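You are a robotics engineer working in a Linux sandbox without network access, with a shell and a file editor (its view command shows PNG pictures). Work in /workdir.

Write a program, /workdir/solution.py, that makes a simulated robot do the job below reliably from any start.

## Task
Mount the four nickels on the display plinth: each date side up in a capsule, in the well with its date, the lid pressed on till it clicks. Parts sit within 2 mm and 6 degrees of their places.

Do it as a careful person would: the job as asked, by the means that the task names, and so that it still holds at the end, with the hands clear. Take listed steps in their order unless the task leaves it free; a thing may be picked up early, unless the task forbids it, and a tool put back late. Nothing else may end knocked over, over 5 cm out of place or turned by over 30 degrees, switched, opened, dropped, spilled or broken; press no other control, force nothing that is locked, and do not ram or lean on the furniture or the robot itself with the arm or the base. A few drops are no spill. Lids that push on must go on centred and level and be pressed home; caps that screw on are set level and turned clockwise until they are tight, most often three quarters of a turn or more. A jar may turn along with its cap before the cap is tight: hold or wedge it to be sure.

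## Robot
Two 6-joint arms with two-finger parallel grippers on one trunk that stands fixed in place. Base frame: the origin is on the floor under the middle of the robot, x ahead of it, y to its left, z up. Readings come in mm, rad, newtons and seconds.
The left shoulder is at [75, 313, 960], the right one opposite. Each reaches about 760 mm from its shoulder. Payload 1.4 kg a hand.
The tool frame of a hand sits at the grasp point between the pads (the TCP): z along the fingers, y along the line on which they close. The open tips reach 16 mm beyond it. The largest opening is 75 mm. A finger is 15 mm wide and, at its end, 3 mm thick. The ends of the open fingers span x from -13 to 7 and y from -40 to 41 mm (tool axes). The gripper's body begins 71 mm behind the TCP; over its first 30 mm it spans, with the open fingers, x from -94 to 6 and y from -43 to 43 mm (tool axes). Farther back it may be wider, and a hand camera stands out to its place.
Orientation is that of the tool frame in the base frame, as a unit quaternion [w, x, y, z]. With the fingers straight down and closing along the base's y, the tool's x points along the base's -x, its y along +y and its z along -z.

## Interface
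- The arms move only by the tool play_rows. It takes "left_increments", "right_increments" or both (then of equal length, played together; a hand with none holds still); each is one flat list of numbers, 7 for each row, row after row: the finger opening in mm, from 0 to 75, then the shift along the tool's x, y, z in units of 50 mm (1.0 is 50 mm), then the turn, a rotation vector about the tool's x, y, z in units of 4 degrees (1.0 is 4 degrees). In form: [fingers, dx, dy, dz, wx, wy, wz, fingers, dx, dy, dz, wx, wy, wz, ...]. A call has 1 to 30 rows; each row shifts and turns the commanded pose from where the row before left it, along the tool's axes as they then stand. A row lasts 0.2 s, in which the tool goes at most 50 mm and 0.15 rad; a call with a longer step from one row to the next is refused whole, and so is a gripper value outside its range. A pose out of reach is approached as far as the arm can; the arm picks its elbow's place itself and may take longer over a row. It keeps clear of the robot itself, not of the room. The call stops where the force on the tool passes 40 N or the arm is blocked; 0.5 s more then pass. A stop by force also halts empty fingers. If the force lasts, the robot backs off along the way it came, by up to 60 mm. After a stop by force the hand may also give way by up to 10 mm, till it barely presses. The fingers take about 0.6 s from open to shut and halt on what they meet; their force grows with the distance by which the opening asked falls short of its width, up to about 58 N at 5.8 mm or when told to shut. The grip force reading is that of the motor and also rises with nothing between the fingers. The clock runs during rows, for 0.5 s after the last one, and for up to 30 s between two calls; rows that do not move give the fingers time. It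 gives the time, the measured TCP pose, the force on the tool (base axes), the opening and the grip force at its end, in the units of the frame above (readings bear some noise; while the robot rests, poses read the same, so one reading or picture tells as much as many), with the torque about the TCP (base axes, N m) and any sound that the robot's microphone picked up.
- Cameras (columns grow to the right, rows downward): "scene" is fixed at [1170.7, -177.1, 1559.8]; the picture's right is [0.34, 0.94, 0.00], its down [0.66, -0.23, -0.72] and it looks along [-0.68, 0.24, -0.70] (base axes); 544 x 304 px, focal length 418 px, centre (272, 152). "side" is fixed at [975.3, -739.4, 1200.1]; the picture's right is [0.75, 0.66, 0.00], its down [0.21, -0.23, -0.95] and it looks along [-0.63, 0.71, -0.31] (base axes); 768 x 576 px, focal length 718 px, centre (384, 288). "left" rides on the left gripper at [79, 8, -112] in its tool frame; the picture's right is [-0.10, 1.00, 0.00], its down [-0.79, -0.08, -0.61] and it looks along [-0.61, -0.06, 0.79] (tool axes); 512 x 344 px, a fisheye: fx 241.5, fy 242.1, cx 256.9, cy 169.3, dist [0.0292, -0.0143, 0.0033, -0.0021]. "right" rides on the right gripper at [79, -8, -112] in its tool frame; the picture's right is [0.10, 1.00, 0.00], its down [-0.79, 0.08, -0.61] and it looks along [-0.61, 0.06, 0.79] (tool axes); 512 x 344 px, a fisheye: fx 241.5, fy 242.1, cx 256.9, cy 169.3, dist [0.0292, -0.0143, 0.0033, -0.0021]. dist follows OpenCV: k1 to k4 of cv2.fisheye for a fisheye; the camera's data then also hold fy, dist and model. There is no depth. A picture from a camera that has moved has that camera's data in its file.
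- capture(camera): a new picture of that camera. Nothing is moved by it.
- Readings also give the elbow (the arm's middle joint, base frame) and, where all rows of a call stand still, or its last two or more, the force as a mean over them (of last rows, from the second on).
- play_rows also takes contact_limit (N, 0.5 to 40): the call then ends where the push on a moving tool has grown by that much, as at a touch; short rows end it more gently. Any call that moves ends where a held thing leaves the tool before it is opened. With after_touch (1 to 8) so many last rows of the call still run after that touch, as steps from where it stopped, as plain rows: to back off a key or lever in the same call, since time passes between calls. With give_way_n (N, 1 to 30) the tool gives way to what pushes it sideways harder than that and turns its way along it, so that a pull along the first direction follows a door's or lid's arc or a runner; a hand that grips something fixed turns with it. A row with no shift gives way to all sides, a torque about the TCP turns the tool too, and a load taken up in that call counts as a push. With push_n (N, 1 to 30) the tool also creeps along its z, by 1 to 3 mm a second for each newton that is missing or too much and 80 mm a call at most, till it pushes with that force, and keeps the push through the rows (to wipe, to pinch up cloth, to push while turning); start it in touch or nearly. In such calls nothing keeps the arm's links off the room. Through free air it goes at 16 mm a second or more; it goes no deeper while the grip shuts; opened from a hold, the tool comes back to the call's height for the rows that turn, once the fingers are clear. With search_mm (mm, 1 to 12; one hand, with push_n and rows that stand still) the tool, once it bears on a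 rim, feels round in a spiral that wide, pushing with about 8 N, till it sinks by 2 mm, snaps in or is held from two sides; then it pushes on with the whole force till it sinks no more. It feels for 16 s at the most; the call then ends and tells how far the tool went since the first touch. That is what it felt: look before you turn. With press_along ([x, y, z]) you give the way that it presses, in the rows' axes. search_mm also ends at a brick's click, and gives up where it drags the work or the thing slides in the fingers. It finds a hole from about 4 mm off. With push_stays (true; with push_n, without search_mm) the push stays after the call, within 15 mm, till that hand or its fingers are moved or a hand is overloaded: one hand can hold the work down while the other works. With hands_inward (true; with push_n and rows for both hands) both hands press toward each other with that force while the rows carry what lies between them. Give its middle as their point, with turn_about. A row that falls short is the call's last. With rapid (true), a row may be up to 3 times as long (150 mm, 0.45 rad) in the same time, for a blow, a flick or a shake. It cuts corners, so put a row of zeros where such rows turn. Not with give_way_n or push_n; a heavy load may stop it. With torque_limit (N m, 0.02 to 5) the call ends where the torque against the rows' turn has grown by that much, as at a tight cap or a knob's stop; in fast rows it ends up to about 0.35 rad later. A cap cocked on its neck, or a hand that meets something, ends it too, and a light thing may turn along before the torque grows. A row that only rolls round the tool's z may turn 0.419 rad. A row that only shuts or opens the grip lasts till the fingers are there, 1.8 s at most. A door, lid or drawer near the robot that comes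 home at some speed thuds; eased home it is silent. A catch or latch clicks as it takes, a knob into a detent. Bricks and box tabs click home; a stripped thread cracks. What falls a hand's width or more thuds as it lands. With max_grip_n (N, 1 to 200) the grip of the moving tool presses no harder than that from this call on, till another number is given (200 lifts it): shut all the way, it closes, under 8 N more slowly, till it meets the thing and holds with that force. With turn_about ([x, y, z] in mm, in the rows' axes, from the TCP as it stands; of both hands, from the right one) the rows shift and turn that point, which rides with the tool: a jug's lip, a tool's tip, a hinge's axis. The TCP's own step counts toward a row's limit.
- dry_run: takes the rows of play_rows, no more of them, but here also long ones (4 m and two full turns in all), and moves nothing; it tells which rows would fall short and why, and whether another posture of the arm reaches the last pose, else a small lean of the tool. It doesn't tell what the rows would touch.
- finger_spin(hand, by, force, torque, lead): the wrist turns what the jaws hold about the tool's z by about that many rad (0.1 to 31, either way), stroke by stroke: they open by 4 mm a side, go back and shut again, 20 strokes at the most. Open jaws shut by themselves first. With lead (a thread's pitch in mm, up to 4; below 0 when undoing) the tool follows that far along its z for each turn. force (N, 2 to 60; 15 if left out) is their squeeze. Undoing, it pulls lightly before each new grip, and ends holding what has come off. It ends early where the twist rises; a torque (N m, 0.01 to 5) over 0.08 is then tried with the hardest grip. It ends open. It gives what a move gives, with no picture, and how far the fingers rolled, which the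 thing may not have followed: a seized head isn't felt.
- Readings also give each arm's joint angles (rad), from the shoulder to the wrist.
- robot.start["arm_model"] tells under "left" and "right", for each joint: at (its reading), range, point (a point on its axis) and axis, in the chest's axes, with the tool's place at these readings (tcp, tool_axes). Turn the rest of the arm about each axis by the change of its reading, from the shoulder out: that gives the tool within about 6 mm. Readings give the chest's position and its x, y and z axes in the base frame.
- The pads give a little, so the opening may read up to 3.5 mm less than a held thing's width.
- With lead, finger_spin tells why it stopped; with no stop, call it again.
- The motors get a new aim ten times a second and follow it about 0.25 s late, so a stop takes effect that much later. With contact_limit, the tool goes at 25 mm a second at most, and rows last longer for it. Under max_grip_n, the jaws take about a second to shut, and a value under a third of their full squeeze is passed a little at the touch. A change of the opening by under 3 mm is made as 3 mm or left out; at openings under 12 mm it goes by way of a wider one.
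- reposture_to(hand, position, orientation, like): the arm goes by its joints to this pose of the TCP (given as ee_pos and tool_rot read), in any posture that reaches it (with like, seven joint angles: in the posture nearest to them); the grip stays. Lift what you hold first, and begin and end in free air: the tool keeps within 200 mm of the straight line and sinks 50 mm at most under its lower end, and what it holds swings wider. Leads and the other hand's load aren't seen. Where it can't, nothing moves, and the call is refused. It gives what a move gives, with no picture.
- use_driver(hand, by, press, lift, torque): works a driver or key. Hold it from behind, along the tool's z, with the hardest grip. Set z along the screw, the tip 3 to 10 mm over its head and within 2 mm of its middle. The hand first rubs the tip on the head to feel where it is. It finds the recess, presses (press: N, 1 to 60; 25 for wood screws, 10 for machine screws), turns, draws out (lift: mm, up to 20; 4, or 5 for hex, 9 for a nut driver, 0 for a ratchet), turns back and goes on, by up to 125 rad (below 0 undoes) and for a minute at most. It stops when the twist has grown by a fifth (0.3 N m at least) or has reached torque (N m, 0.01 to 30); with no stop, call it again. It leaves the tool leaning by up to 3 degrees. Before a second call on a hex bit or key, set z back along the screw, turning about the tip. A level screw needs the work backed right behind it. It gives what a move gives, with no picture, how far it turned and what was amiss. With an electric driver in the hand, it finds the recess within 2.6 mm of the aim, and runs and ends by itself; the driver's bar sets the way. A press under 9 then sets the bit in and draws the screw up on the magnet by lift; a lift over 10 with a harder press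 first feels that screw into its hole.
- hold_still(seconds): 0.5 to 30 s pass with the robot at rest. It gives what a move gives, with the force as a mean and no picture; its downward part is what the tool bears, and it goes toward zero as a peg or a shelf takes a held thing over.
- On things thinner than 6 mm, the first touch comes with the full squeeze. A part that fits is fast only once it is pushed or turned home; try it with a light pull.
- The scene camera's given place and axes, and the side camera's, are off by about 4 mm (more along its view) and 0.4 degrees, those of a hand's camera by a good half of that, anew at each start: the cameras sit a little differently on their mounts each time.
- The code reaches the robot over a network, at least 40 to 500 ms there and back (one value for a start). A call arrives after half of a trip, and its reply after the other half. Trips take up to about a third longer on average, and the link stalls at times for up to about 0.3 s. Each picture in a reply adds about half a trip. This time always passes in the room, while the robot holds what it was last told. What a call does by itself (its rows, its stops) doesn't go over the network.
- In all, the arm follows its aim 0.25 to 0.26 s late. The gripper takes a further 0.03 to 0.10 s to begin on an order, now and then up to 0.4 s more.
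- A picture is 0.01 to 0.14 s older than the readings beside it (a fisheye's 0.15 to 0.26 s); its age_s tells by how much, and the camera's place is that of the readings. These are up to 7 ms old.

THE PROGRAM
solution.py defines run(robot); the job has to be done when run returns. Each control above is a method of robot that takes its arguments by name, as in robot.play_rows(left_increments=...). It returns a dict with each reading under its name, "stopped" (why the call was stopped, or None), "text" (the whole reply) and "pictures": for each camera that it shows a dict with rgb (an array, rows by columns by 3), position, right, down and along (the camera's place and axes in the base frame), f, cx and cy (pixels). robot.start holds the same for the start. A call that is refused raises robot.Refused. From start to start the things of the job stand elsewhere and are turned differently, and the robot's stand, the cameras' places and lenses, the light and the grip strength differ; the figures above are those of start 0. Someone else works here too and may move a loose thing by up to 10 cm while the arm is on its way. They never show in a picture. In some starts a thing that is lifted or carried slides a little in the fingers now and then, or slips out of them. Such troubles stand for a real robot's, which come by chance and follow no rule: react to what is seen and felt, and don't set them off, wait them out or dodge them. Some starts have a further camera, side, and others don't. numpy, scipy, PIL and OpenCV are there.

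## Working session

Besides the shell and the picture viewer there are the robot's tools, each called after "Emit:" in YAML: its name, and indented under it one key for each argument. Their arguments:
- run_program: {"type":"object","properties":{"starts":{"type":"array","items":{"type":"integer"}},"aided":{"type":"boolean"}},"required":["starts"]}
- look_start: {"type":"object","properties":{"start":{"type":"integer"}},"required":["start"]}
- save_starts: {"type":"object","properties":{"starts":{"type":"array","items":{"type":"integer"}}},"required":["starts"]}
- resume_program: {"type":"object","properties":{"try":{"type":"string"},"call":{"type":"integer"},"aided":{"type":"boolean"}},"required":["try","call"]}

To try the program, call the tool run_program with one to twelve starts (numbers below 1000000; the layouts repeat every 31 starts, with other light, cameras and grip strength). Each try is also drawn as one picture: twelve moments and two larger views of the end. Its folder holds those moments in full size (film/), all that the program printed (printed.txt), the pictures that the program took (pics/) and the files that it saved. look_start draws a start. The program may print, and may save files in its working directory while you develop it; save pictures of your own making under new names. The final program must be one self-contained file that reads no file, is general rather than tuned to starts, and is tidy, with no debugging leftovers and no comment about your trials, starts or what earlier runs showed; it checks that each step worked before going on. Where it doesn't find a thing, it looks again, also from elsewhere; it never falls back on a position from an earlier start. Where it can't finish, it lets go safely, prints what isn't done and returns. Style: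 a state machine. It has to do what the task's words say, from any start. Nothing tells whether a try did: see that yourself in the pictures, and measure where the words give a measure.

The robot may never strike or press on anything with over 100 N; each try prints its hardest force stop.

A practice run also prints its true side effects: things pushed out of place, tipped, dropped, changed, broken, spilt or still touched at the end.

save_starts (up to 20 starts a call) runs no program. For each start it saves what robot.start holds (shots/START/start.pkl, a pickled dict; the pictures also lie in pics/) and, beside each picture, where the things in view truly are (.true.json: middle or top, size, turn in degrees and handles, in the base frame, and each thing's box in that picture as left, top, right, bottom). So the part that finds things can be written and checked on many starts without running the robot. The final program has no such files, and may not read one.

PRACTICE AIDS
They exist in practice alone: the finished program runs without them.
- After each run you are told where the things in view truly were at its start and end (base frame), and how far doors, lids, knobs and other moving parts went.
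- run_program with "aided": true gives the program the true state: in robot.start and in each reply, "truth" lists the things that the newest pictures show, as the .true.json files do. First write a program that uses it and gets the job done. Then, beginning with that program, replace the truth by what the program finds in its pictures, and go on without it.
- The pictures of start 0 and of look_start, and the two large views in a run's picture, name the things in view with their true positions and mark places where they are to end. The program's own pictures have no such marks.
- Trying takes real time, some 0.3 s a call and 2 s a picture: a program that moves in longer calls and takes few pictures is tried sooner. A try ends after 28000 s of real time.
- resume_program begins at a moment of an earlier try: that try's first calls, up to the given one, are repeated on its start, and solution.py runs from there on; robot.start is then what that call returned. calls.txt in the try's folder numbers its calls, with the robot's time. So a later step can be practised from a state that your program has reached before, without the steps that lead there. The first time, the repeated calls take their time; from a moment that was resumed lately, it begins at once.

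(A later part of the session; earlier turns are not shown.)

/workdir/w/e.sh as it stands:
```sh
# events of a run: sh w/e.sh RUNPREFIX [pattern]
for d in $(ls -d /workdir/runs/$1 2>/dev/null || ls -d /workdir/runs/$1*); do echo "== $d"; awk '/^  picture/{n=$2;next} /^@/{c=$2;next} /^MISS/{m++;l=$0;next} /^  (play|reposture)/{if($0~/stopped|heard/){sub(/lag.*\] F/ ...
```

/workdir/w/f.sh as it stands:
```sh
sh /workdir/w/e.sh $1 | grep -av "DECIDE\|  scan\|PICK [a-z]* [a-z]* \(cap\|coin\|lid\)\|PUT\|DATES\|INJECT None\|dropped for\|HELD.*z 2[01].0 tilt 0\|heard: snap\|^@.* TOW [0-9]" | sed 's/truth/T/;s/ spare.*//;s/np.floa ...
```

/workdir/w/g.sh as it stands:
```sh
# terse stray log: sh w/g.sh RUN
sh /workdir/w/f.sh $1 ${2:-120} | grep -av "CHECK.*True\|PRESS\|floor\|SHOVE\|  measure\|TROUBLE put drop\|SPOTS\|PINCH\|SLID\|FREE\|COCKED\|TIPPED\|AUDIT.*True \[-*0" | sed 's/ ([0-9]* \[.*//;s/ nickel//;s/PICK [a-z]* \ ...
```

```bash
cd /workdir; for s in 1 24 25; do echo "=== $s"; sh w/g.sh 060_start$s | cut -c1-3000; echo; done
```

```text
=== 1

== /workdir/runs/060_start1; 
#18 INJECT capsule capsule [-52. -15.]; #20 FOUND [354.1 113.5 -1.7] T cap [358 115 763] t180; #21 SIZE capsule right [353.3 113.1 0.] 0.0 True 4.7 15.6 15.0 -0.2 T cap [358 115 763] t180; #25 DOWN [-0.3 1.5 1.9]; #25 DOWN [0.5 -0.8 -0.4]; #25 H 30.2 T cap [358 115 763] t180; #31 ! size_up the capsule is not seen from near; #34 FOUND [505.2 -197.9 -8.] T cap [519 -199 763] t180; #37 ! size_up the capsule is not seen from near; #46 FOUND [519.0 -195.3 1] T cap [519 -199 763] t180; #47 SIZE capsule right [505.6 -200.3 0.] 0.0 True 49.6 49.6 -26.0 2.0 T cap [519 -199 763] t180; #49 H 30.1 T cap [519 -199 763] t180; #61 FOUND [569.4 -151.9 -2.8] T cap [571 -154 763] t0; #62 SIZE capsule right [569.1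 -152.4 0.] 0.0 True 34.0 34.0 -26.0 2.0 T cap [571 -154 763] t0; #64 H 30.1 T cap [571 -154 763] t0; #64 REGAINED ([571 -154 763] 0); 
#71 INJECT coin plinth [5. -30.]; #73 FOUND [456.0 -8.3 14.5] T shiny [461 -7 779] t0; #74 SIZE coin right [454.9 -8.4 18.] 10.7 False 17.4 11.9 0.0 -0.7 T shiny [461 -7 779] t0; #76 ! fetch the right arm does not reach [459. -2. 800.]; #80 SIZE coin left [456.4 -5.5 18.] 8.8 False 16.9 11.7 0.0 -2.0 T shiny [461 -7 779] t0; #83 DOWN [1.8 -1.5 4.9]; #83 DOWN [-1.6 0.3 -0.7]; #83 H 20.2 T shiny [461 -7 779] t0; #87 SIZE coin left [483.8 157.9 0.] 0.0 True 26.0 26.0 -26.0 2.0 T shiny [489 156 761] t0; f0.5F; f0.7F; #89 H 20.0 T shiny [489 156 761] t0; #89 REGAINED ([489 156 761] 0); 
#89 INJECT coin plinth [17. -4.]; #91 FOUND [485.0 -14.0 13.5] T shiny [489 -14 781] t13; #92 SIZE coin left [484.5 -12.8 18.] 0.0 True -11.2 6.1 30.0 0.2 T shiny [489 -14 781] t13; #95 DOWN [0.2 -0.8 3.4]; #95 DOWN [-3.0 0.8 -0.8]; #95 H 19.8 T shiny [489 -14 781] t13; #99 SIZE coin left [585.6 39.3 0.] 0.0 True 30.7 30.7 -26.0 2.0 T shiny [591 34 761] t0; f0.6F; #100 ! pick_stray the left arm does not reach [592. 33. 774.]; #102 SIZE coin left [585.2 37.6 0.] 0.0 True 32.7 32.7 -26.0 2.0 T shiny [593 33 761] t0; #102 ! pick_stray the left arm does not reach [590. 34. 782.]; #103 SIZE coin left [586.3 37. 0.] 0.0 True 33.2 33.2 -26.0 2.0 T shiny [593 33 761] t0; #103 ! pick_stray the left arm does not reach [591. 33. 782.]; #105 SIZE coin left [586.3 37.3 0.] 0.0 True 33.2 33.2 -26.0 2.0 T shiny [593 33 761] t0; #105 ! pick_stray the left arm does not reach [591. 34. 782.]; #106 SIZE coin left [588.0 34.9 0.] 0.0 True 33.5 33.5 -26.0 2.0 T shiny [593 33 761] t0; #106 ! pick_stray the left arm does not reach [593. 31. 782.]; #108 SIZE coin left [586.6 36.5 0.]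 0.0 True 32.8 32.8 -26.0 2.0 T shiny [593 33 761] t0; #108 ! pick_stray the left arm does not reach [591. 33. 782.]; #109 SIZE coin left [585.8 36.7 0.] 0.0 True 32.9 32.9 -26.0 2.0 T shiny [593 33 761] t0; #109 ! pick_stray the left arm does not reach [591. 33. 782.]; 
#112 INJECT capsule capsule [32. 17.]; #114 FOUND [381.3 216.8 12.5] T cap [388 219 780] t140; #117 ! size_up the capsule is not seen from near; #128 FOUND [341.2 225.2 8.4] T cap [388 219 780] t140; #131 ! size_up the capsule is not seen from near; #138 FOUND [324.4 172.2 8.5] T cap [391 158 780] t0; #141 ! size_up the capsule is not seen from near; #153 FOUND [323.8 179.7 4.6] T cap [391 158 780] t0; 

=== 24

== /workdir/runs/060_start24; 
#30 INJECT coin coin [27. 37.]; #32 FOUND [442.6 85.6 2] T modern [433 87 765] t25; #33 SIZE coin left [441.8 86.3 0.] 0.0 False -5.7 5.4 15.0 -0.5 T modern [433 87 765] t25; #37 DOWN [-1.7 0.4 1.8]; #37 DOWN [-1.1 0.2 0.4]; #37 H 19.8 T modern [433 87 765] t25; #41 SIZE coin left [545.7 276.3 0.] 0.0 True 29.1 29.1 -26.0 2.0 T modern [536 279 761] t0; f0.5F; f0.6F; #43 H 20.1 T modern [536 279 761] t0; #43 REGAINED ([536 279 761] 0); 
#43 INJECT coin plinth [53. -31.];      play l 262.4 tip [523.2  68.0 813.1] F [-0.2 1 0] op 6.2 0.0 stopped in row 14 (left hand): the held thing le; #43 ! put stopped in row 14 (left hand): the held thing left the tool; the commanded pose is now the measured ; #45 FOUND [536.7 105.4 15.3] T modern [528 109 779] t0; #46 SIZE coin left [535.7 106.0 18.] 0.0 True 39.8 39.8 -26.0 2.0 T modern [528 109 779] t0; f0.7F; f0.7F; #48 H 19.8 T modern [528 109 779] t0; #48 REGAINED ([528 109 779] 0); 
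#48 INJECT coin coin [10. -1.]; #50 FOUND [419.0 202.5 8.3] T shiny [404 190 780] t0; #53 ! size_up the coin is not seen from near; #64 FOUND [422.8 275.1 7.7] T shiny [404 190 780] t0; #65 SIZE coin left [437.0 265.9 8.] 17.7 False -5.2 -5.0 0.0 -0.5 T shiny [404 190 780] t0; #66 R[-34.6 -20. 0.][-41.9 -20.7 -2.7]; #67 SIZE coin left [394.2 243.4 3.1] 0.0 True 4.0 14.9 15.0 1.7 T shiny [404 190 780] t0; #70 DOWN [-0.3 -0.7 1.9]; #70 DOWN [-0.3 -0.2 0.1]; #70 H 29.8 T shiny [404 190 780] t0; #70 ! fetch the coin is not gripped; #72 FOUND [394.2 243.4 9.7] T shiny [404 190 780] t0; #73 SIZE coin left [393.9 243.2 3.4] 0.0 True 4.2 15.0 15.0 1.7 T shiny [404 190 780] t0; #76 DOWN [-0.3 -0.1 0.8]; #76 DOWN [-0.3 -0.1 -0.4]; #76 H 29.8 T shiny [404 190 780] t0; #76 ! fetch the coin is not gripped; #79 FOUND [396.0 244.5 10.9] T shiny [404 190 780] t0; #80 SIZE coin left [393.7 243.7 3.4] 0.0 True 4.1 14.9 15.0 1.7 T shiny [404 190 780] t0; #84 DOWN [1.0 -0.5 1.7]; #84 DOWN [0.8 -0.4 0.3]; #84 H 29.8 T shiny [404 190 780] t0; #84 ! fetch the coin is not gripped; #86 FOUND [395.4 243.6 9.6] T shiny [404 190 780] t0; #87 SIZE coin left [394.1 243.5 3.3] 0.0 True 3.9 14.7 15.0 1.7 T shiny [404 190 780] t0; #90 DOWN [0.1 -0.4 0.4]; #90 DOWN [-0.8 -0.8 -1.7]; #90 H 30.1 T shiny [404 190 780] t0; #90 ! fetch the coin is not gripped; #93 FOUND [395.4 243.3 10.7] T shiny [404 190 780] t0; #94 SIZE coin left [394.4 243.4 3.5] 0.0 True 3.9 14.7 15.0 1.7 T shiny [404 190 780] t0; #98 DOWN [1.2 -1.1 2.9]; #98 DOWN [1.0 -0.4 2.4]; #98 H 0.0 T shiny [404 190 780] t0; #98 ! fetch the coin is not gripped; #100 FOUND [388.3 244.9 10.] T shiny [404 190 780] t0; #101 SIZE coin left [388.7 245.4 2.7] 0.0 True 1.7 14.5 15.0 1.7 T shiny [404 190 780] t0; #104 DOWN [-0.2 0.3 0.5]; #104 DOWN [0.1 0.1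 -0.2]; #104 H 30.1 T shiny [404 190 780] t0; #104 ! fetch the coin is not gripped; 
#117 INJECT coin plinth [-5. -33.]; #119 FOUND [390.3 245.7 10.2] T old [405 140 780] t0; #120 SIZE coin left [390.4 246. 3.4] 0.0 True 3.9 14.6 15.0 1.7 T old [405 140 780] t0; #124 DOWN [-0. -0.1 0.8]; #124 DOWN [-1.5 0.4 -1]; #124 H 30.1 T old [405 140 780] t0; #124 ! fetch the coin is not gripped; #127 FOUND [390.0 246.0 10] T old [405 140 780] t0; #128 SIZE coin left [389.4 246.2 2.4] 0.0 True 1.7 14.6 15.0 1.7 T old [405 140 780] t0; #131 DOWN [0.4 0.3 0.6]; #131 DOWN [0.1 0.1 -0.5]; #131 H 30.1 T old [405 140 780] t0; #131 ! fetch the coin is not gripped; #133 FOUND [390.6 245.5 10.7] T old [405 140 780] t0; #134 SIZE coin left [389.1 246.0 3.8] 0.0 True 3.7 14.4 15.0 1.7 T old [405 140 780] t0; #137 DOWN [0.2 -0.3 1]; #137 DOWN [0.4 0.2 0.3]; #137 H 29.4 T old [405 140 780] t0; #137 ! fetch the coin is not gripped; 

=== 25

== /workdir/runs/060_start25; 
#15 INJECT capsule coin [-63. 41.]; #17 FOUND [404.5 169.6 -3.3] T cap [404 178 763] t0; #18 SIZE capsule left [406.6 168.0 0.] 0.0 False -4.4 12.7 15.0 -0.2 T cap [404 178 763] t0; #21 DOWN [0.1 0.7 1.3]; #21 DOWN [-0.4 1.4 0.]; #21 H 30.4 T cap [404 178 763] t0; #25 SIZE capsule left [483.6 250.9 0.] 0.0 True 11.0 13.3 0.0 -2.0 T cap [484 256 763] t0; #27 H 30.4 T cap [484 256 763] t0; #27 REGAINED ([484 256 763] 0); 
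#34 INJECT coin plinth [-58. 29.]; #36 FOUND [424.0 58.2 18.9] T old [431 57 779] t0; #37 SIZE coin left [424.5 57.1 18.] 0.0 True 2.9 13.0 0.0 -2.0 T old [431 57 779] t0; #40 DOWN [-0.4 -0.6 2.5]; #40 DOWN [-1.0 0.0 -0.1]; #40 H 19.9 T old [431 57 779] t0; #44 SIZE coin left [489.4 244.1 0.] 0.0 True 16.8 16.8 -26.0 2.0 T old [489 247 761] t0; f0.6F; f0.6F; #46 H 19.9 T old [489 247 761] t0; #46 REGAINED ([489 247 761] 0); 
#46 INJECT coin coin [-16. 30.]; #48 FOUND [396.1 120.4 6.2] T old [392 127 765] t23; #49 SIZE coin left [398.0 119.4 0.] 0.0 False -0.5 5.6 15.0 -0.2 T old [392 127 765] t23; #52 DOWN [-0.2 -0.6 1.5]; #52 DOWN [-0.6 -0.0 0]; #52 H 19.9 T old [392 127 765] t23; #56 SIZE coin left [483.0 247.4 0.] 0.0 True 13.0 13.0 -26.0 2.0 T old [481 252 761] t0; f0.6F; f0.6F; #58 H 19.9 T old [481 252 761] t0; #58 REGAINED ([481 252 761] 0); 
#58 INJECT coin plinth [-61. 36.]; #60 FOUND [401.2 52.7 1.7] T old [406 53 761] t180; #61 SIZE coin left [402.1 52.2 0.] 0.0 True 0.0 6.5 30.0 -0.2 T old [406 53 761] t180; #65 DOWN [-1.9 0.1 0.6]; #65 DOWN [-2.5 0.8 -0.5]; #65 H 0.0 T old [406 53 761] t180; #65 ! fetch the coin is not gripped; #68 FOUND [403.2 51.1 0.6] T old [408 52 761] t180; #70 SIZE coin left [403.5 50.6 0.] 0.0 True 0.0 4.4 30.0 -0.2 T old [408 52 761] t180; #74 DOWN [-0.4 1.2 1.]; #74 DOWN [-1.1 0.9 0.3]; #74 H 19.9 T old [408 52 761] t180; #80 SIZE coin right [478.4 -102.1 0.] 0.0 True 50.0 50.0 -26.0 2.0 T old [484 -99 761] t180; f0.2T; f0.2T; #82 H 19.9 T old [484 -99 761] t180;      play r 641.6 tip [ 473.   -102.4  779.7] F [-2.1 0 -0.5] op 0.0 10.2 stopped in row 6 (right hand): the held th; #82 ! pick_stray stopped in row 6 (right hand): the held thing left the tool; the commanded pose is now the me; #84 FOUND [475.6 -98.3 -2.6] T old [481 -96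 761] t180; #85 SIZE coin right [471.5 -98.4 0.] 0.0 True 50.0 50.0 -26.0 2.0 T old [481 -96 761] t180; f0.3T; f0.3T; #87 H 19.9 T old [481 -96 761] t180; #98 FOUND [455.4 -126.6 -3.1] T old [466 -125 761] t0; #99 SIZE coin right [456.4 -126.5 0.] 0.0 True 37.1 37.1 -26.0 2.0 T old [466 -125 761] t0; f0.4F; f0.4F; #101 H 0.0 T old [466 -125 761] t0; #101 ! pick_stray the coin is not gripped; #104 FOUND [453.2 -114.5 -3.4] T old [464 -113 761] t0; #105 SIZE coin right [453.7 -113.4 0.] 0.0 True 34.4 34.4 -26.0 2.0 T old [464 -113 761] t0; f0.6F; f0.6F; #107 H 19.9 T old [464 -113 761] t0;      play r 817.4 tip [ 448.5 -118.8  773.8] F [0.7 0.2 0.3] op 0.0 14.2 stopped in row 5 (right hand): the held thing; #107 ! pick_stray stopped in row 5 (right hand): the held thing left the tool; the commanded pose is now the m; #109 FOUND [449.3 -112.0 -2.7] T old [459 -110 761] t0; #110 SIZE coin right [447.0 -111.3 0.] 0.0 True 29.5 29.5 -26.0 2.0 T old [459 -110 761] t0; f0.6F; f0.6F; #112 H 19.9 T old [459 -110 761] t0;      play r 862.5 tip [ 441.2 -117.0  771] F [-0.6 0.6 -2.4] op 0.0 13.9 stopped in row 5 (right hand): the held thi; #112 ! pick_stray stopped in row 5 (right hand): the held thing left the tool; the commanded pose is now the m; #115 FOUND [443.6 -109.0 -2.5] T old [454 -107 761] t0; #116 SIZE coin right [443.7 -108.6 0.] 0.0 True 25.0 25.0 -26.0 2.0 T old [454 -107 761] t0; f0.6F; f0.6F; #118 H 19.9 T old [454 -107 761] t0;      play r 901.6 tip [ 439.9 -113.0  775.3] F [-2.1 -0.6 -0.3] op 0.0 13.8 stopped in row 5 (right hand): the held th; #118 ! pick_stray stopped in row 5 (right hand): the held thing left the tool; the commanded pose is now the m; #120 FOUND [437.8 -105.6 -2.7] T old [449 -103 761] t0; #121 SIZE coin right [438.9 -105.1 0.] 0.0 True 19.1 19.1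 -26.0 2.0 T old [449 -103 761] t0; f0.6F; f0.6F; #123 H 19.9 T old [449 -103 761] t0;      play r 940.4 tip [ 434.0 -110.1  776.3] F [2.9 0.4 -1.6] op 0.0 14.5 stopped in row 6 (right hand): the held thin; #123 ! pick_stray stopped in row 6 (right hand): the 
```

```bash
cd /workdir; for s in 26 41 27 57; do echo "=== $s"; sh w/g.sh 060_start$s | cut -c1-2200; echo; done; cat src/e_arm.py
```

```text
=== 26

== /workdir/runs/060_start26; #16 ! slide the hand does not settle; 
#23 INJECT capsule capsule [-45. 8.]; #26 FOUND [400.8 149.8 4.2] T cap [404 151 771] t0; #27 SIZE capsule right [400.6 149.5 8.] 0.0 True 0.8 7.1 30.0 0.7 T cap [404 151 771] t0; #30 DOWN [-0.2 0.0 2.6]; #30 DOWN [-2.1 -1.9 -1.2]; #30 H 30.4 T cap [404 151 771] t0; #34 SIZE capsule right [554.1 -137.6 0.] 0.0 True 50.0 50.0 -26.0 2.0 T cap [563 -130 763] t0; #36 H 30.1 T cap [563 -130 763] t0; #36 REGAINED ([563 -130 763] 0); #40 ! put the hand does not settle; #40 REGAINED ([595 -25 787] 1); 
#48 INJECT coin plinth [-56. 7.]; 
#67 INJECT lid lid [-25. 24.]; #69 FOUND [481.7 -223.8 19.1] T lid [494 -220 778] t28; #70 SIZE lid right [483.7 -224.0 10.6] 24.6 False -16.1 5.3 15.0 0.2 T lid [494 -220 778] t28; #73 DOWN [-0.2 -0.3 1.8]; #73 DOWN [-1.7 0.1 -0.2]; #73 H 34.3 T lid [494 -220 778] t28; #77 SIZE lid right [558.3 -136.8 0.] 0.0 True 47.3 47.3 -26.0 2.0 T lid [566 -131 762] t0; #79 FELT 3.7 False T lid [566 -131 762] t0; #79 H 34.0 T lid [566 -131 762] t0; #79 REGAINED ([566 -131 762] 0); #85 ! press the hand does not settle; #88 ! press the hand does not settle; 
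#97 INJECT capsule capsule [42. 13.]; #99 FOUND [384.4 231.8 12.7] T cap [382 234 778] t31; #100 SIZE capsule left [384.2 232.2 8.] 32.1 False 0.9 8.6 15.0 -1.2 T cap [382 234 778] t31; #103 DOWN [-0.2 0.3 1.5]; #103 DOWN [-1.4 0.5 -0.1]; #103 H 29.9 T cap [382 234 778] t31; #107 SIZE capsule left [473.0 90.5 0.] 0.0 True 35.8 35.8 -26.0 2.0 T cap [475 93 763] t0; #109 H 30.4 T cap [475 93 763] t0; 

=== 41

== /workdir/runs/060_start41; 
#17 INJECT capsule capsule [-30. 18.]; #22 FOUND [434.8 217. 14.7] T cap [435 212 780] t0; #23 SIZE capsule left [434.3 217.4 9] 0.0 False 4.1 5.9 0.0 1.7 T cap [435 212 780] t0; #27 DOWN [-0.5 -0.1 1.9]; #27 DOWN [-1.1 -1.0 0.2]; #27 H 30.3 T cap [435 212 780] t0; #31 SIZE capsule left [364.5 270.8 0.] 0.0 True 27.1 27.1 -26.0 2.0 T cap [368 265 763] t0; #33 H 30.3 T cap [368 265 763] t0; #33 REGAINED ([368 265 763] 0); 
#45 INJECT coin coin [-35. 2.]; #50 FOUND [332.5 87.6 10.6] T old [334 87 776] t48; #51 SIZE coin left [331.6 86.6 8.] 50.5 False -6.2 4.1 0.0 0.2 T old [334 87 776] t48; #54 DOWN [-0.7 0.6 0.5]; #54 DOWN [0.7 -0.6 -0.4]; #54 H 20.1 T old [334 87 776] t48; #58 SIZE coin left [365.2 258.9 0.] 0.0 True 26.4 26.4 -26.0 2.0 T old [370 254 761] t0; f0.6F; f0.6F; #60 H 19.7 T old [370 254 761] t0; #60 REGAINED ([370 254 761] 0); 
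#60 INJECT coin plinth [60. 15.]; #62 FOUND [446.0 60. 14.6] T old [451 59 779] t0; #63 SIZE coin left [445.4 60.6 18.] 0.0 True 50.0 50.0 -26.0 2.0 T old [451 59 779] t0; f0.7F; f0.7F; #65 H 20.1 T old [451 59 779] t0; #65 REGAINED ([451 59 779] 0); 
#65 INJECT coin plinth [93. 14.]; #67 FOUND [418.4 72.2 18.1] T old [424 71 778] t12; #68 SIZE coin left [418.7 72.4 18.] 0.0 True 50.0 50.0 -26.0 2.0 T old [424 71 778] t12; f0.4F; f0.5F; #70 H 20.1 T old [424 71 778] t12; #70 REGAINED ([424 71 778] 12); #82 ! press the hand does not settle; 
#88 INJECT capsule capsule [-9. 2.]; #90 FOUND [463.6 235.7 7] T cap [470 232 771] t0; #91 SIZE capsule left [463.6 235.3 8.] 0.0 True 0.3 2.8 0.0 -1.5 T cap [470 232 771] t0; #95 DOWN [0.1 0.8 1.5]; #95 DOWN [-0.3 1.5 0.2]; #95 H 29.9 T cap [470 232 771] t0; #99 SIZE capsule left [365.8 265.0 0.] 0.0 True 21.7 21.7 -26.0 2.0 T cap [372 259 763] t0; #101 H 30.3 T cap [372 259 763] t0; #101 REGAINED ([372 259 763] 0); 
#109 INJECT coin coin [64. 39.]; #111 FOUND [352.1 -13.4 6.1] T dark war [353 -15 766] t28; #112 SIZE coin left [354.0 -13.2 0.] 0.0 False 0.0 2.3 15.0 -0.7 T dark war [353 -15 766] t28; #117 DOWN [0.4 0.7 2.1]; #117 DOWN [-0.8 0.6 0.3]; #117 H 20.1 T dark war [353 -15 766] t28; #122 SIZE coin left [353.9 265.2 0.] 0.0 True 35.2 35.2 -26.0 2.0 T dark war [363 260 761] t0; f0.6F; #124 H 20.1 T dark war [363 260 761] t0; 

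=== 27

== /workdir/runs/060_start27; 
#16 INJECT capsule plinth [-105. -30.]; #18 FOUND [511.8 235.1 -3.5] T cap [520 234 763] t180; #19 SIZE capsule left [512.3 234.8 0.] 0.0 True 0.0 7.0 0.0 1.5 T cap [520 234 763] t180; #22 DOWN [-0.6 0.0 2.5]; #22 DOWN [-0.5 -0.1 -0]; #22 H 30.0 T cap [520 234 763] t180; #26 SIZE capsule left [451.7 -38.5 0.] 0.0 True 22.6 22.6 -26.0 2.0 ; #28 H 30.0 ; #42 FOUND [438.4 -31.4 -2.6] T cap [445 -32 763] t0; #43 SIZE capsule left [439.0 -31.4 0.] 0.0 True 17.4 17.4 -26.0 2.0 T cap [445 -32 763] t0; #45 H 30.0 T cap [445 -32 763] t0; #45 REGAINED ([445 -32 763] 0); 
#53 INJECT coin coin [33. 15.]; #55 FOUND [460.9 82.7 11.9] T modern [467 83 780] t0; #58 REGAINED ([467 83 780] 0); 
#58 INJECT coin coin [23. 23.]; #60 FOUND [499.0 76.8 -1] T modern [504 77 761] t180; #61 SIZE coin left [497.4 77.5 0.] 0.0 True -3.6 3.7 30.0 -0.5 T modern [504 77 761] t180; #64 DOWN [-0.7 -0.5 2.6]; #64 DOWN [-2.6 1.2 -1]; #64 H 20.0 T modern [504 77 761] t180; #70 SIZE coin left [456.3 -38.2 0.] 0.0 True 20.7 20.7 -26.0 2.0 T modern [465 -38 761] t180; f0.3T; f0.3T; #72 H 19.7 T modern [465 -38 761] t180;      play l 498.0 tip [452.0 -34.8 779.7] F [1.3 0.4 0.4] op 0.0 39.2 stopped in row 6 (left hand): the held thing lef; #72 ! pick_stray stopped in row 6 (left hand): the held thing left the tool; the commanded pose is now the mea; #75 FOUND [458.3 -33.8 -3.3] T modern [467 -33 761] t180; #76 SIZE coin left [458.1 -33.8 0.] 0.0 True 21.4 21.4 -26.0 2.0 T modern [467 -33 761] t180; f0.3T; f0.3T; #78 H 19.7 T modern [467 -33 761] t180; #88 FOUND [443.1 -75.4 -1.6] T modern [452 -77 761] t0; #89 SIZE coin left [443.1 -75.3 0.] 0.0 True 18.2 18.2 -26.0 2.0 T modern [452 -77 761] t0; f0.6F; f0.7F; #91 H 19.7 T modern [452 -77 761] t0; #91 REGAINED ([452 -77 761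] 0); 
#91 INJECT coin coin [28. 31.]; #93 FOUND [484.8 75.8 7.4] T modern [489 77 766] t29; #94 SIZE coin left [482.8 77.2 0.] 0.0 False -5.1 2.3 15.0 -0.5 T modern [489 77 766] t29; #99 DOWN [0.4 -0.6 1.5]; #99 DOWN [-0.8 -0.2 -0.1]; #99 H 20.0 T modern [489 77 766] t29; #105 SIZE coin left [448.2 -35.7 0.] 0.0 True 25.6 25.6 -26.0 2.0 T modern [457 -37 761] t0; f0.6F; f0.6F; #107 H 20.0 T modern [457 -37 761] t0; #107 REGAINED ([457 -37 761] 0); 
#116 INJECT lid plinth [108. -7.]; #118 FOUND [552.2 -10.0 11.3] T lid [557 -9 775] t53; #119 SIZE lid left [550.2 -8.8 6.6] 60.0 False 0.0 -1.4 -26.0 -2.0 T lid [557 -9 775] t53; #120 R[-10.3 -38.6 0.][-22.0 -40.7 -10.9]; #122 SIZE lid left [563.0 -27.5 0.] 0.0 True 0.0 0.0 -26.0 2.0 T lid [570 -28 762] t0; #125 ! fetch the hand does not settle; 

=== 57

== /workdir/runs/060_start57; 
#23 INJECT capsule plinth [-8. -44.]; #25 FOUND [515.9 32.9 5.8] T cap [523 28 773] t45; #26 SIZE capsule right [514.9 32.8 0.] 47.8 False 0.0 0.0 -26.0 2.0 T cap [523 28 773] t45; #27 R[19.2 33.2 0.][20.3 33.3 6.]; #28 SIZE capsule right [529.0 39.2 0.] 0.0 True 0.0 7.8 30.0 -1.0 T cap [538 38 763] t0; #30 ! fetch the right arm does not reach [530. 40. 791.]; #34 SIZE capsule right [530.2 41.8 0.] 0.0 True 0.0 5.5 30.0 -0.7 T cap [538 38 763] t0; #39 DOWN [-1.0 0.0 0.8]; #39 DOWN [-2.9 -1.4 -1.3]; #39 H 30.2 T cap [538 38 763] t0; #43 SIZE capsule right [553.4 -124.9 0.] 0.0 True 49.0 49.0 -26.0 2.0 T cap [561 -128 763] t0; #45 H 30.2 T cap [561 -128 763] t0; #45 REGAINED ([561 -128 763] 0); 
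#54 INJECT coin plinth [2. -4.]; #56 FOUND [501.5 1.7 17.9] T old [511 -1 779] t0; #57 SIZE coin right [502.8 1.7 18.] 0.0 True 50.0 50.0 -26.0 2.0 T old [511 -1 779] t0; f0.5F; f0.5F; #59 H 19.8 T old [511 -1 779] t0; #59 REGAINED ([511 -1 779] 0); 
#59 INJECT coin plinth [-7. -1.]; #61 FOUND [508.3 -13.4 15.3] T old [519 -16 779] t0; #62 SIZE coin right [509.2 -13.5 18.] 0.0 True 37.6 37.6 -26.0 2.0 T old [519 -16 779] t0; f0.4F; f0.4F; #64 H 19.8 T old [519 -16 779] t0; #64 REGAINED ([519 -16 779] 0); 
#64 INJECT coin coin [-39. 16.]; #66 FOUND [329.5 58.2 7.4] T old [341 52 776] t46; #67 SIZE coin right [330.7 59.1 8.] 33.1 False 0.7 4.0 0.0 -0.5 T old [341 52 776] t46; #70 DOWN [0.3 0.9 2.2]; #70 DOWN [0.6 2.4 -0.4]; #70 H 19.8 T old [341 52 776] t46; #74 SIZE coin right [414.6 -95.7 0.] 0.0 True 18.0 18.0 -26.0 2.0 T old [424 -103 761] t0; f0.5F; f0.5F; #76 H 19.8 T old [424 -103 761] t0; #76 REGAINED ([424 -103 761] 0); 
#83 INJECT lid lid [-0. -22.]; #85 FOUND [449.9 -191.1 26.2] T lid [462 -195 786] t0; #86 SIZE lid right [450.2 -191.3 19.5] 0.0 True -3.1 9.6 15.0 1.2 T lid [462 -195 786] t0; #89 DOWN [1.2 0.4 2.9]; #89 DOWN [0.6 0.4 0.3]; #89 H 33.8 T lid [462 -195 786] t0; #93 SIZE lid right [565.5 -219.1 0.] 0.0 True 40.6 40.6 -26.0 2.0 T lid [576 -223 762] t0; #95 FELT 3.8 False T lid [576 -222 762] t0; #95 H 34.2 T lid [576 -222 762] t0; #95 REGAINED ([576 -222 762] 0); 



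# ------------------------------------------------------------------ one arm

RESERVE = 12.0      # of the reach, for what the camera may yet correct
EASY_ELBOW = 0.6    # any straighter, the arm begins to sway
FRICTION = np.array([4.5, 14.0, 7.5, 10.5, 9.5, 10.0]) * 1e-3     # how far a joint trails its aim
DETOUR = np.array([5.0, 2.0, 6.0, 6.0, 10.0, 10.0]) * 1e-3
JOINT_PACE = np.array([0.1, 0.07, 0.09, 0.12, 0.15, 0.15])        # in one row
STIFFNESS = np.array([80.0, 80.0, 80.0, 10.0, 10.0, 10.0]) * 1e3  # N mm per rad
FINGER_BACK = np.array([(6.2, 0.5, 13.7), (6.2, 2.3, 13.7), (6.9, 7.1, -14.2), (6.1, 21.7, -47.3)])
FINGER_PAD = np.array([(-33.4, 0, -27.3), (-20.1, 0, -2.3), (-8.3, 0, 11.7)])
FINGER_HULLS = [np.vstack([FINGER_BACK[:3], FINGER_PAD[1:]]),
                np.vstack([FINGER_BACK[2:], FINGER_PAD[:2], [(6, 24, -56), (4, 22, -72), (-45, 0, -72)]])]
FINGER_OUTLINE = np.vstack([np.linspace(start, end, 6) for start, end in itertools.pairwise(
    [FINGER_BACK[2], (6.3, 0, 15.3), (-7, 0, 15.3), FINGER_PAD[1], FINGER_PAD[0]])])
BODY_HULL = [(x, y, z) for x, z in ((2, -72), (-12, -58), (2, -100), (-5, -135)) for y in (-41, 41)]


class Trouble(Exception):
    """A step did not work out."""


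class Stance:
    """A way to hold the tool. Its tip is the corner of the fingers' ends that then lies lowest.

    Stances of one family load the wrist alike, and so share a bias; an odd one is a family of its own.
    """

    def __init__(self, tilt_degrees, roll, odd=False):
        self.tilt, self.roll, self.odd = np.radians(tilt_degrees), roll, odd
        self.family = (tilt_degrees, roll) if odd else tilt_degrees > 0
        self.tip = np.array([np.clip(tilt_degrees, -7.0, 6.3), 0, 15.3])
        self.level = tool_turn(0, self.tilt).T

    def __reduce__(self):  # DEV
        return ([k for k, v in globals().items() if v is self] + [(Stance, (np.degrees(self.tilt).round(6), self.roll, self.odd))])[0]  # DEV


UPRIGHT = Stance(0, 0.0)
OVERHEAD = Stance(-26, 2.0)     # reaches far and looks down on the fingertips; more tilt brings the gripper's heel too low
PUSHING = Stance(38, 0.0)       # reaches farther; more tilt brings the camera too low
TIPPING = Stance(54, 0.0)       # leans a cocked part past upright
ODD_STANCES = [Stance(tilt, roll, odd=True) for tilt in (0, 15, 30) for roll in np.linspace(-2, 2, 17)] + [Stance(-26, -2.0, odd=True)]


def finger_edges(opening):
    parts = []
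    for side in (-1, 1):
        for corners in (FINGER_BACK, FINGER_PAD):
            parts.append(polyline(((corners + (0, opening / 2, 0)) * (1, side, 1))[::-side], (-1, 0, 0), 0, 1.5, 0.4))
    return np.vstack(parts)


class Arm:
    """Joint-level control. The true joints are taken to be the read ones plus a bias that the camera measures."""

    def __init__(self, robot, hand):
        self.robot, self.hand, self.reading = robot, hand, robot.start
        self.side = 1 if hand == "left" else -1
        chest = frame(self.reading["chest position"], np.transpose(self.reading["chest axes"]))
        self.chain = Chain(robot.start["arm_model"][hand], chest)
        self.base = self.chain.points[0]
        self.bias, self.trim = np.zeros(6), np.zeros(3)
        self.held, self.held_at = None, None
        self.stance, self.tip = UPRIGHT, UPRIGHT.tip
        self.families, self.sure = {}, False
        self.opening, self.clicked, self.adrift = 75.0, False, False
        self.aim, self.command = self.joints(), self.read_pose()
        self.mount = self.given_mount = inverse(self.read_pose()) @ View(self.reading["pictures"][hand]).pose
        self.reach = self.reach_in(OVERHEAD)

    def read(self, name):
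        return self.reading[f"{self.hand}_{name}"]

    def read_pose(self):
        w, *xyz = self.read("tool_rot")
        return frame(self.read("ee_pos"), Rotation.from_quat([*xyz, w]).as_matrix())

    def joints(self):
        """The read joints, sharpened by the tool position, which is read more finely."""
        joints = np.array(self.read("joint angles"))[JOINTS]
        pose, jacobian = self.chain.forward(joints)
        miss = self.read_pose()[:3, 3] - pose[:3, 3]
        return joints + np.linalg.lstsq(np.vstack([jacobian[:3], 200 * np.eye(6)]), np.r_[miss, np.zeros(6)])[0]

    def now(self):
        return self.joints() + self.bias

    def use(self, stance):
        if stance.family != self.stance.family:
            self.families[self.stance.family] = self.bias, self.trim
            self.bias, self.trim = self.families.get(stance.family, (np.zeros(6), np.zeros(3)))
            self.sure = False
        self.stance, self.tip = stance, stance.tip

    def pose(self, point=None):
        return self.chain.forward(self.now(), self.tip if point is None else point)[0]

    def camera(self, wrist=(0, 0)):
        return self.chain.forward(self.now() + np.r_[0, 0, 0, wrist, 0])[0] @ self.mount

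    def solve(self, position, stance, point=None):
        """True joints that put the tip, or another point of the tool, at position; None where out of reach."""
        roll = -self.side * stance.roll + self.bias[5]
        guess = [-heading(position - self.base), 0.8, 1.2, 1.0, np.pi / 2, roll]
        goal = frame(position, tool_turn(0, stance.tilt))
        joints = self.chain.solve(goal, guess, stance.tip if point is None else point, roll)
        return joints if joints is not None and self.chain.allows(joints - self.bias, 0.04) else None

    def reach_in(self, stance):
        """How far from its base the arm can work in a stance."""
        near, far = 450.0, 700.0
        for _ in range(8):
            radius = (near + far) / 2
            spot = (self.base[0] + radius, self.base[1], TABLE_HEIGHT + 15)
            near, far = (near, radius) if self.solve(np.array(spot), stance) is None else (radius, far)
        return near - RESERVE

    def spare(self, position):
        return self.reach - length((position - self.base)[:2])

    def toward(self, position, radius):
        """The point nearest to position within radius of the arm's base."""
        away = (position - self.base) * (1, 1, 0)
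        return position - away * max(0, 1 - radius / length(away))

    def manages(self, joints):
        """Whether true joints leave the arm some room to give way."""
        return joints is not None and self.chain.allows(joints - self.bias, 0.2) and joints[2] > 0.45

    def stance_for(self, position, yaw, tilt_degrees):
        """The stance that gives the tool this yaw and tilt with its tip at position; None where out of reach."""
        guess = [-heading(position - self.base), 0.8, 1.2, 1.0, np.pi / 2, 0]
        goal = frame(position, tool_turn(yaw, np.radians(tilt_degrees)))
        joints = self.chain.solve(goal, guess, Stance(tilt_degrees, 0).tip)
        if not self.manages(joints):
            return None
        return Stance(tilt_degrees, -self.side * (joints - self.bias)[5])

    def joints_for(self, position, point=None):
        joints = self.solve(position, self.stance, point)
        if joints is None:
            raise Trouble(f"the {self.hand} arm does not reach {position.round()}")
        return joints

    def joints_near(self, position, elbow=EASY_ELBOW):
        """Joints for position or, where the elbow would be too straight, for the first point toward the base where it is not."""
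        for radius in np.arange(min(length((position - self.base)[:2]), 690), 200, -4):
            joints = self.solve(self.toward(position, radius), self.stance)
            if joints is not None and (joints - self.bias)[2] >= elbow:
                return joints
        return self.joints_for(position)

    def play(self, aims, **options):
        """One row for each set of joint aims. Rows are rounded as the robot rounds them, so that no error adds up."""
        for first in range(0, len(aims), 30):
            rows, command = [], self.command
            for aim in aims[first:first + 30]:
                step = inverse(command) @ self.chain.forward(aim)[0]
                shift, turn = step[:3, 3].round(1), np.degrees(turn_of(step)).round(2)
                command = command @ frame(shift, np.radians(turn))
                rows += [self.opening, *shift / 50, *turn / 4]
            self.reading = self.robot.play_rows(**{f"{self.hand}_increments": [float(v) for v in rows]}, **options)
            self.aim, self.command = aim, command
            trace("play", self)  # DEV
            self.listen(self.reading)
            if self.reading["stopped"]:
                self.aim, self.command, self.adrift = self.joints(), self.read_pose(), True
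                raise Trouble(self.reading["stopped"])

    def listen(self, reply):
        self.clicked |= any(sound in reply.get("text", "").partition("heard")[2] for sound in ("snap", "click"))

    def realign(self):
        """Sets the robot's commanded pose anew, which is in doubt after a stop or a row that fell short. Needs free air."""
        if not self.adrift:
            return
        pose = self.chain.forward(self.aim)[0]
        *xyz, w = Rotation.from_matrix(pose[:3, :3]).as_quat().tolist()
        try:
            self.reading = self.robot.reposture_to(hand=self.hand, position=pose[:3, 3].tolist(), orientation=[w, *xyz],
                                                   like=np.insert(self.aim, 2, 0).tolist())
        except self.robot.Refused:
            return
        self.command, self.adrift = pose, False
        trace("reposture", self)  # DEV

    def ramp(self, aims, pace):
        """Rows from the present aim through the given ones, at most pace mm each."""
        rows, last = [], self.aim
        for aim in aims:
            ways = np.array([self.chain.forward(joints)[1] @ (aim - last) for joints in np.linspace(last, aim, 3)])
            shift, turn = np.linalg.norm(ways.reshape(3, 2, 3), axis=2).max(0)
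            count = int(max(shift / pace, turn / 0.12, np.abs((aim - last) / JOINT_PACE).max())) + 1
            rows += list(np.linspace(last, aim, count + 1)[1:])
            last = aim
        return rows

    def move(self, *stops, pace=30, **options):
        """Goes through true joint positions, to within some millimetres, easing in and out."""
        rows = np.array([self.aim] + self.ramp([joints - self.bias for joints in stops], pace))
        self.play(list(ndimage.uniform_filter1d(np.pad(rows, ((0, 2), (0, 0)), "edge"), 3, 0, mode="nearest")), **options)

    def travel(self, position, height):
        """Rises to height and swings round the arm's base to above position, or as near to it as it reaches."""
        start, end = (self.toward(spot, self.reach - 10 if self.stance is OVERHEAD else np.inf) - self.base
                      for spot in (self.pose()[:3, 3], position))
        stops = []
        for share in np.linspace(0, 1, int(length((end - start)[:2]) / 60) + 2):
            radius = (1 - share) * length(start[:2]) + share * length(end[:2])
            angle = heading(start) + share * wrap(heading(end) - heading(start))
            stops.append(self.joints_near(np.r_[self.base[:2] + radius * np.array([np.cos(angle), np.sin(angle)]), height]))
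        self.move(*stops, pace=25)

    def glide(self, goal, steps):
        """Goes straight to true joints; the aim leads each joint by its friction, or the hand would drift aside."""
        start = self.now()
        lead = FRICTION * np.clip((goal - start) / FRICTION, -1, 1)
        start, end = start - self.bias + lead, goal - self.bias + lead
        self.play(self.ramp(np.linspace(start, end, steps), 14) + [end, end - lead])

    def rise(self, height):
        climb = abs(height - self.pose()[2, 3])
        elbow = min(EASY_ELBOW, self.joints()[2] + 0.004 * (climb - 30))
        self.glide(self.joints_near(np.r_[self.pose()[:2, 3], height], elbow), int(climb / 9) + 3)

    def settle(self, position, point=None):
        """Comes straight down onto a place, after a small detour that makes every joint arrive from the same side.

        The last row takes back the lead over the friction, under which the arm would creep on.
        """
        way = np.array([1, -1, -1, 1, self.side, self.side])
        above, goal = (self.joints_for(position + self.trim + rise * UP, point) - self.bias - way * FRICTION for rise in (5, 0))
        detour = above + way * (2 * FRICTION + DETOUR)
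        self.play(self.ramp([detour], 12) + [*np.linspace(detour, above, 4), *np.linspace(above, goal, 5)[1:],
                                             goal, goal, goal + way * FRICTION])

    def exert(self, joints, force, torque=(0, 0, 0)):
        """The aim that holds the arm at true joints while its tip exerts a force and a torque."""
        load = self.chain.forward(joints, self.tip)[1].T @ np.r_[force, torque] / STIFFNESS
        return joints - self.bias + load + FRICTION * np.clip(load / FRICTION, -1, 1)

    def touch(self, position, force):
        """Lays the fingertips on what lies at about position, with a light force."""
        aim = self.exert(self.joints_for(position), -force * UP)
        self.play(self.ramp([aim], 6) + [aim])

    def grip(self, opening, **options):
        self.opening = float(opening)
        self.play([self.aim], **options)

    def grips(self, kind):
        return abs(self.read("opening") + 1 - 2 * kind.radius) < 2.5

    def held_height(self):
        """Of the held part's underside over the tip."""
        return (self.stance.level.T @ (self.held_at - self.tip))[2]

    def picture(self):
        reply = self.robot.capture(camera=self.hand)
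        trace("picture", self, reply)  # DEV
        self.listen(reply)
        return View(reply["pictures"][self.hand])

    def view(self):
        """A picture with the gripper masked, taken at rest so that the last readings hold for it."""
        view = self.picture()
        for _ in range(2):
            if length((view.pose @ inverse(self.given_mount) - self.read_pose())[:3, 3]) > 1.5:
                say("  restless")  # DEV
                self.play([self.aim] * 3)
                view = self.picture()
        for hull in self.gripper():
            view.hide(transform(inverse(self.mount), hull))
        return view

    def gripper(self):
        """Convex pieces of the gripper, in the tool's frame."""
        return [(hull + (0, self.read("opening") / 2, 0)) * (1, side, 1) for hull in FINGER_HULLS for side in (-1, 1)] + [BODY_HULL]

    def fingers_at(self, position, stance, kind):
        """Points of the fingers as they close on a part with the tip at position; None where that is out of easy reach."""
        joints = self.solve(position, stance)
        if joints is None or stance.odd and joints[2] < 0.5:
            return None
        points = [(x, side * y, z) for x, _, z in FINGER_OUTLINE for y in (kind.radius + 1, kind.gape / 2 + 3) for side in (-1, 1)]
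        return transform(self.chain.forward(joints)[0], points)

    def limbs(self):
        """Convex pieces that hold the whole arm, in the base frame."""
        tool, cube = self.pose((0, 0, 0)), np.array([*itertools.product((-1, 1), repeat=3)])
        spine = [self.base, self.read("elbow"), transform(tool, (-44, 0, -240)), transform(tool, (-44, 0, -100))]
        links = [np.vstack([start + 35 * cube, end + 35 * cube]) for start, end in zip(spine, spine[1:])]
        return links + [transform(tool, hull) for hull in self.gripper() + [(0, 0, -85) + cube * (90, 40, 25)]]

    def calibrate(self):
        """How well the outline of the fingers shows at three openings, and where the camera sits according to it."""
        shots = []
        for opening in (20, 45, 75):
            self.opening = opening
            self.play([self.aim] * 3)
            shots.append((self.picture(), finger_edges(self.read("opening")), inverse(self.mount)))
        self.given_mount = inverse(self.read_pose()) @ shots[-1][0].pose
        fit = Fit(shots, [4, 4, 4, 1e-4, 1e-4, 1e-4], (12, 9, 6, 4, 3, 2, 2))
        trace("calibrate", self, fit)  # DEV
        return fit.share, inverse(fit.motion) @ self.mount
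```

```bash
cd /workdir; grep -ac "does not settle" runs/05[346]_*/printed.txt | grep -v ":0"; ls runs/060_start26; cat w/f.sh; cat w/x.sh; sh w/x.sh 060_start26 9 17 | cut -c1-170 | head -70
```

```text
runs/054_start3571/printed.txt:1
runs/054_start5903/printed.txt:1
runs/056_start969/printed.txt:1
calls.txt
film
film.png
job111.pkl
job116.pkl
job125.pkl
job134.pkl
job147.pkl
job151.pkl
job172.pkl
job173.pkl
job183.pkl
job185.pkl
job187.pkl
job229.pkl
job231.pkl
job241.pkl
job243.pkl
job245.pkl
job252.pkl
job254.pkl
job267.pkl
job272.pkl
job281.pkl
job293.pkl
job317.pkl
job318.pkl
job322.pkl
job326.pkl
job328.pkl
job334.pkl
job34.pkl
job342.pkl
job345.pkl
job361.pkl
job362.pkl
job379.pkl
job38.pkl
job381.pkl
job383.pkl
job390.pkl
job392.pkl
job407.pkl
job412.pkl
job422.pkl
job432.pkl
job52.pkl
job63.pkl
job66.pkl
job70.pkl
job81.pkl
job83.pkl
job89.pkl
job94.pkl
job96.pkl
log.pkl
out.txt
pics
printed.txt
solution.py
sh /workdir/w/e.sh $1 | grep -av "DECIDE\|  scan\|PICK [a-z]* [a-z]* \(cap\|coin\|lid\)\|PUT\|DATES\|INJECT None\|dropped for\|HELD.*z 2[01].0 tilt 0\|heard: snap\|^@.* TOW [0-9]" | sed 's/truth/T/;s/ spare.*//;s/np.float64//g;s/\(\.[0-9]\)[0-9]*/\1/g;s/coin capsule/cap/;s/capsule lid/lid/' | cut -c1-${2:-130}
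# detail between pictures: sh w/x.sh RUN from to
awk -v a=$2 -v b=$3 '/^  picture/{n=$2} n>=a&&n<=b' /workdir/runs/$1/out.txt | grep -av "^@\|DECIDE\|surprise\|^  sight\|follow" | sed 's/lag.*op/op/;s/\(\.[0-9][0-9]\)[0-9]*/\1/g;s/  */ /g;s/\[ /[/g' | cut -c1-110
 picture 9
 play r 63.9 tip [434.25 -202.63 886.24] op 44.9 0.1 
 picture 10
 play r 66.3 tip [434.28 -202.93 886.32] op 75.0 0.1 
 picture 11
 calibrate 0.88 [-1.3 -2.52 1.31] -0.21
 play r 71.3 tip [518.14 -15.11 894.03] op 75.0 0.1 
 picture 12
 locate plinth 412 1.0 [0.67 0.42 -0.1 ] [-0.21 0.3 0.01] [0.37 -0.01 -0.05 -0.02]
 play r 74.6 tip [513.51 -14.89 818.79] op 75.0 0.0 
 picture 13
 locate plinth 379 0.98 [0.01 -0.06 0. ] [0.07 0.01 -0.01] [0.44 -0.04 -0.12 -0.06]
 play r 78.8 tip [431.19 -65.55 825.59] op 75.0 0.0 
 play r 82.5 tip [430.84 -66.08 907.34] op 75.0 0.0 
 play r 87.2 tip [253.78 -449.83 965.06] op 75.0 0.0 
 picture 14
SLIDE 12.0 [-12. -8. -3.] offset [6.14 -2.13 -6.25]
 play l 90.7 tip [55.57 143.92 886.3 ] op 75.0 0.0 left hand out of reach, approached as far as the arm can: r
 play l 91.9 tip [55.64 144.02 886.24] op 75.0 0.1 left hand out of reach, approached as far as the arm can: r
 play l 96.2 tip [342.1 160.49 966.69] op 75.0 0.1 
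 picture 15
 locate plinth 350 0.97 [-0.54 0.12 1.4 ] [-0.21 -0.14 -0.09] [0.22 0.01 -0.15 0.07]
 play l 103.5 tip [359.12 221.18 899.97] op 75.0 0.0 
 picture 16
 locate plinth 332 0.96 [0.05 -0.14 -0.29] [0.06 0.01 0.01] [0.23 0.03 -0.15 0.11]
 play l 107.6 tip [362.91 231.74 883.09] op 75.0 0.0 
MISS [76.51 -260.22 91.19]
 play l 111.1 tip [370.53 231.21 880.12] op 75.0 0.1 
MISS [68.9 -259.66 88.22]
 play l 114.7 tip [370.26 231.57 878.5 ] op 75.0 0.0 
MISS [69.16 -260.03 86.6 ]
 play l 118.4 tip [369.47 231.55 878.67] op 75.0 0.0 
MISS [69.95 -260.01 86.77]
TROUBLE slide the hand does not settle
 play l 119.5 tip [369.51 231.48 878.67] op 75.0 0.1 
 play l 124.0 tip [234.09 316.8 1030.94] op 75.0 0.1 left hand out of reach, approached as far as the arm can:
 play l 125.3 tip [233.84 317.93 1031.09] op 75.0 0.1 
 play l 126.5 tip [233.84 317.99 1031.15] op 75.0 0.0 left hand out of reach, approached as far as the arm can
 play l 127.6 tip [234.18 319.59 1031.65] op 75.0 0.1 left hand out of reach, approached as far as the arm can
 play l 130.3 tip [282.24 305.01 1023.42] op 75.0 0.0 
 reposture l 132.1 tip [234.94 318.71 913.18] op 75.0 0.0 
 play l 134.0 tip [235.01 319.17 912.63] op 75.0 0.1 
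 play l 136.0 tip [234.63 319.6 909.76] op 75.0 0.0 
 play l 139.9 tip [250.35 447.07 965.24] op 75.0 0.1 
 picture 17
 play r 145.1 tip [476. -344.5 892.93] op 75.0 0.2 
 play r 151.0 tip [515.83 -17.31 816.65] op 75.0 0.1 
```

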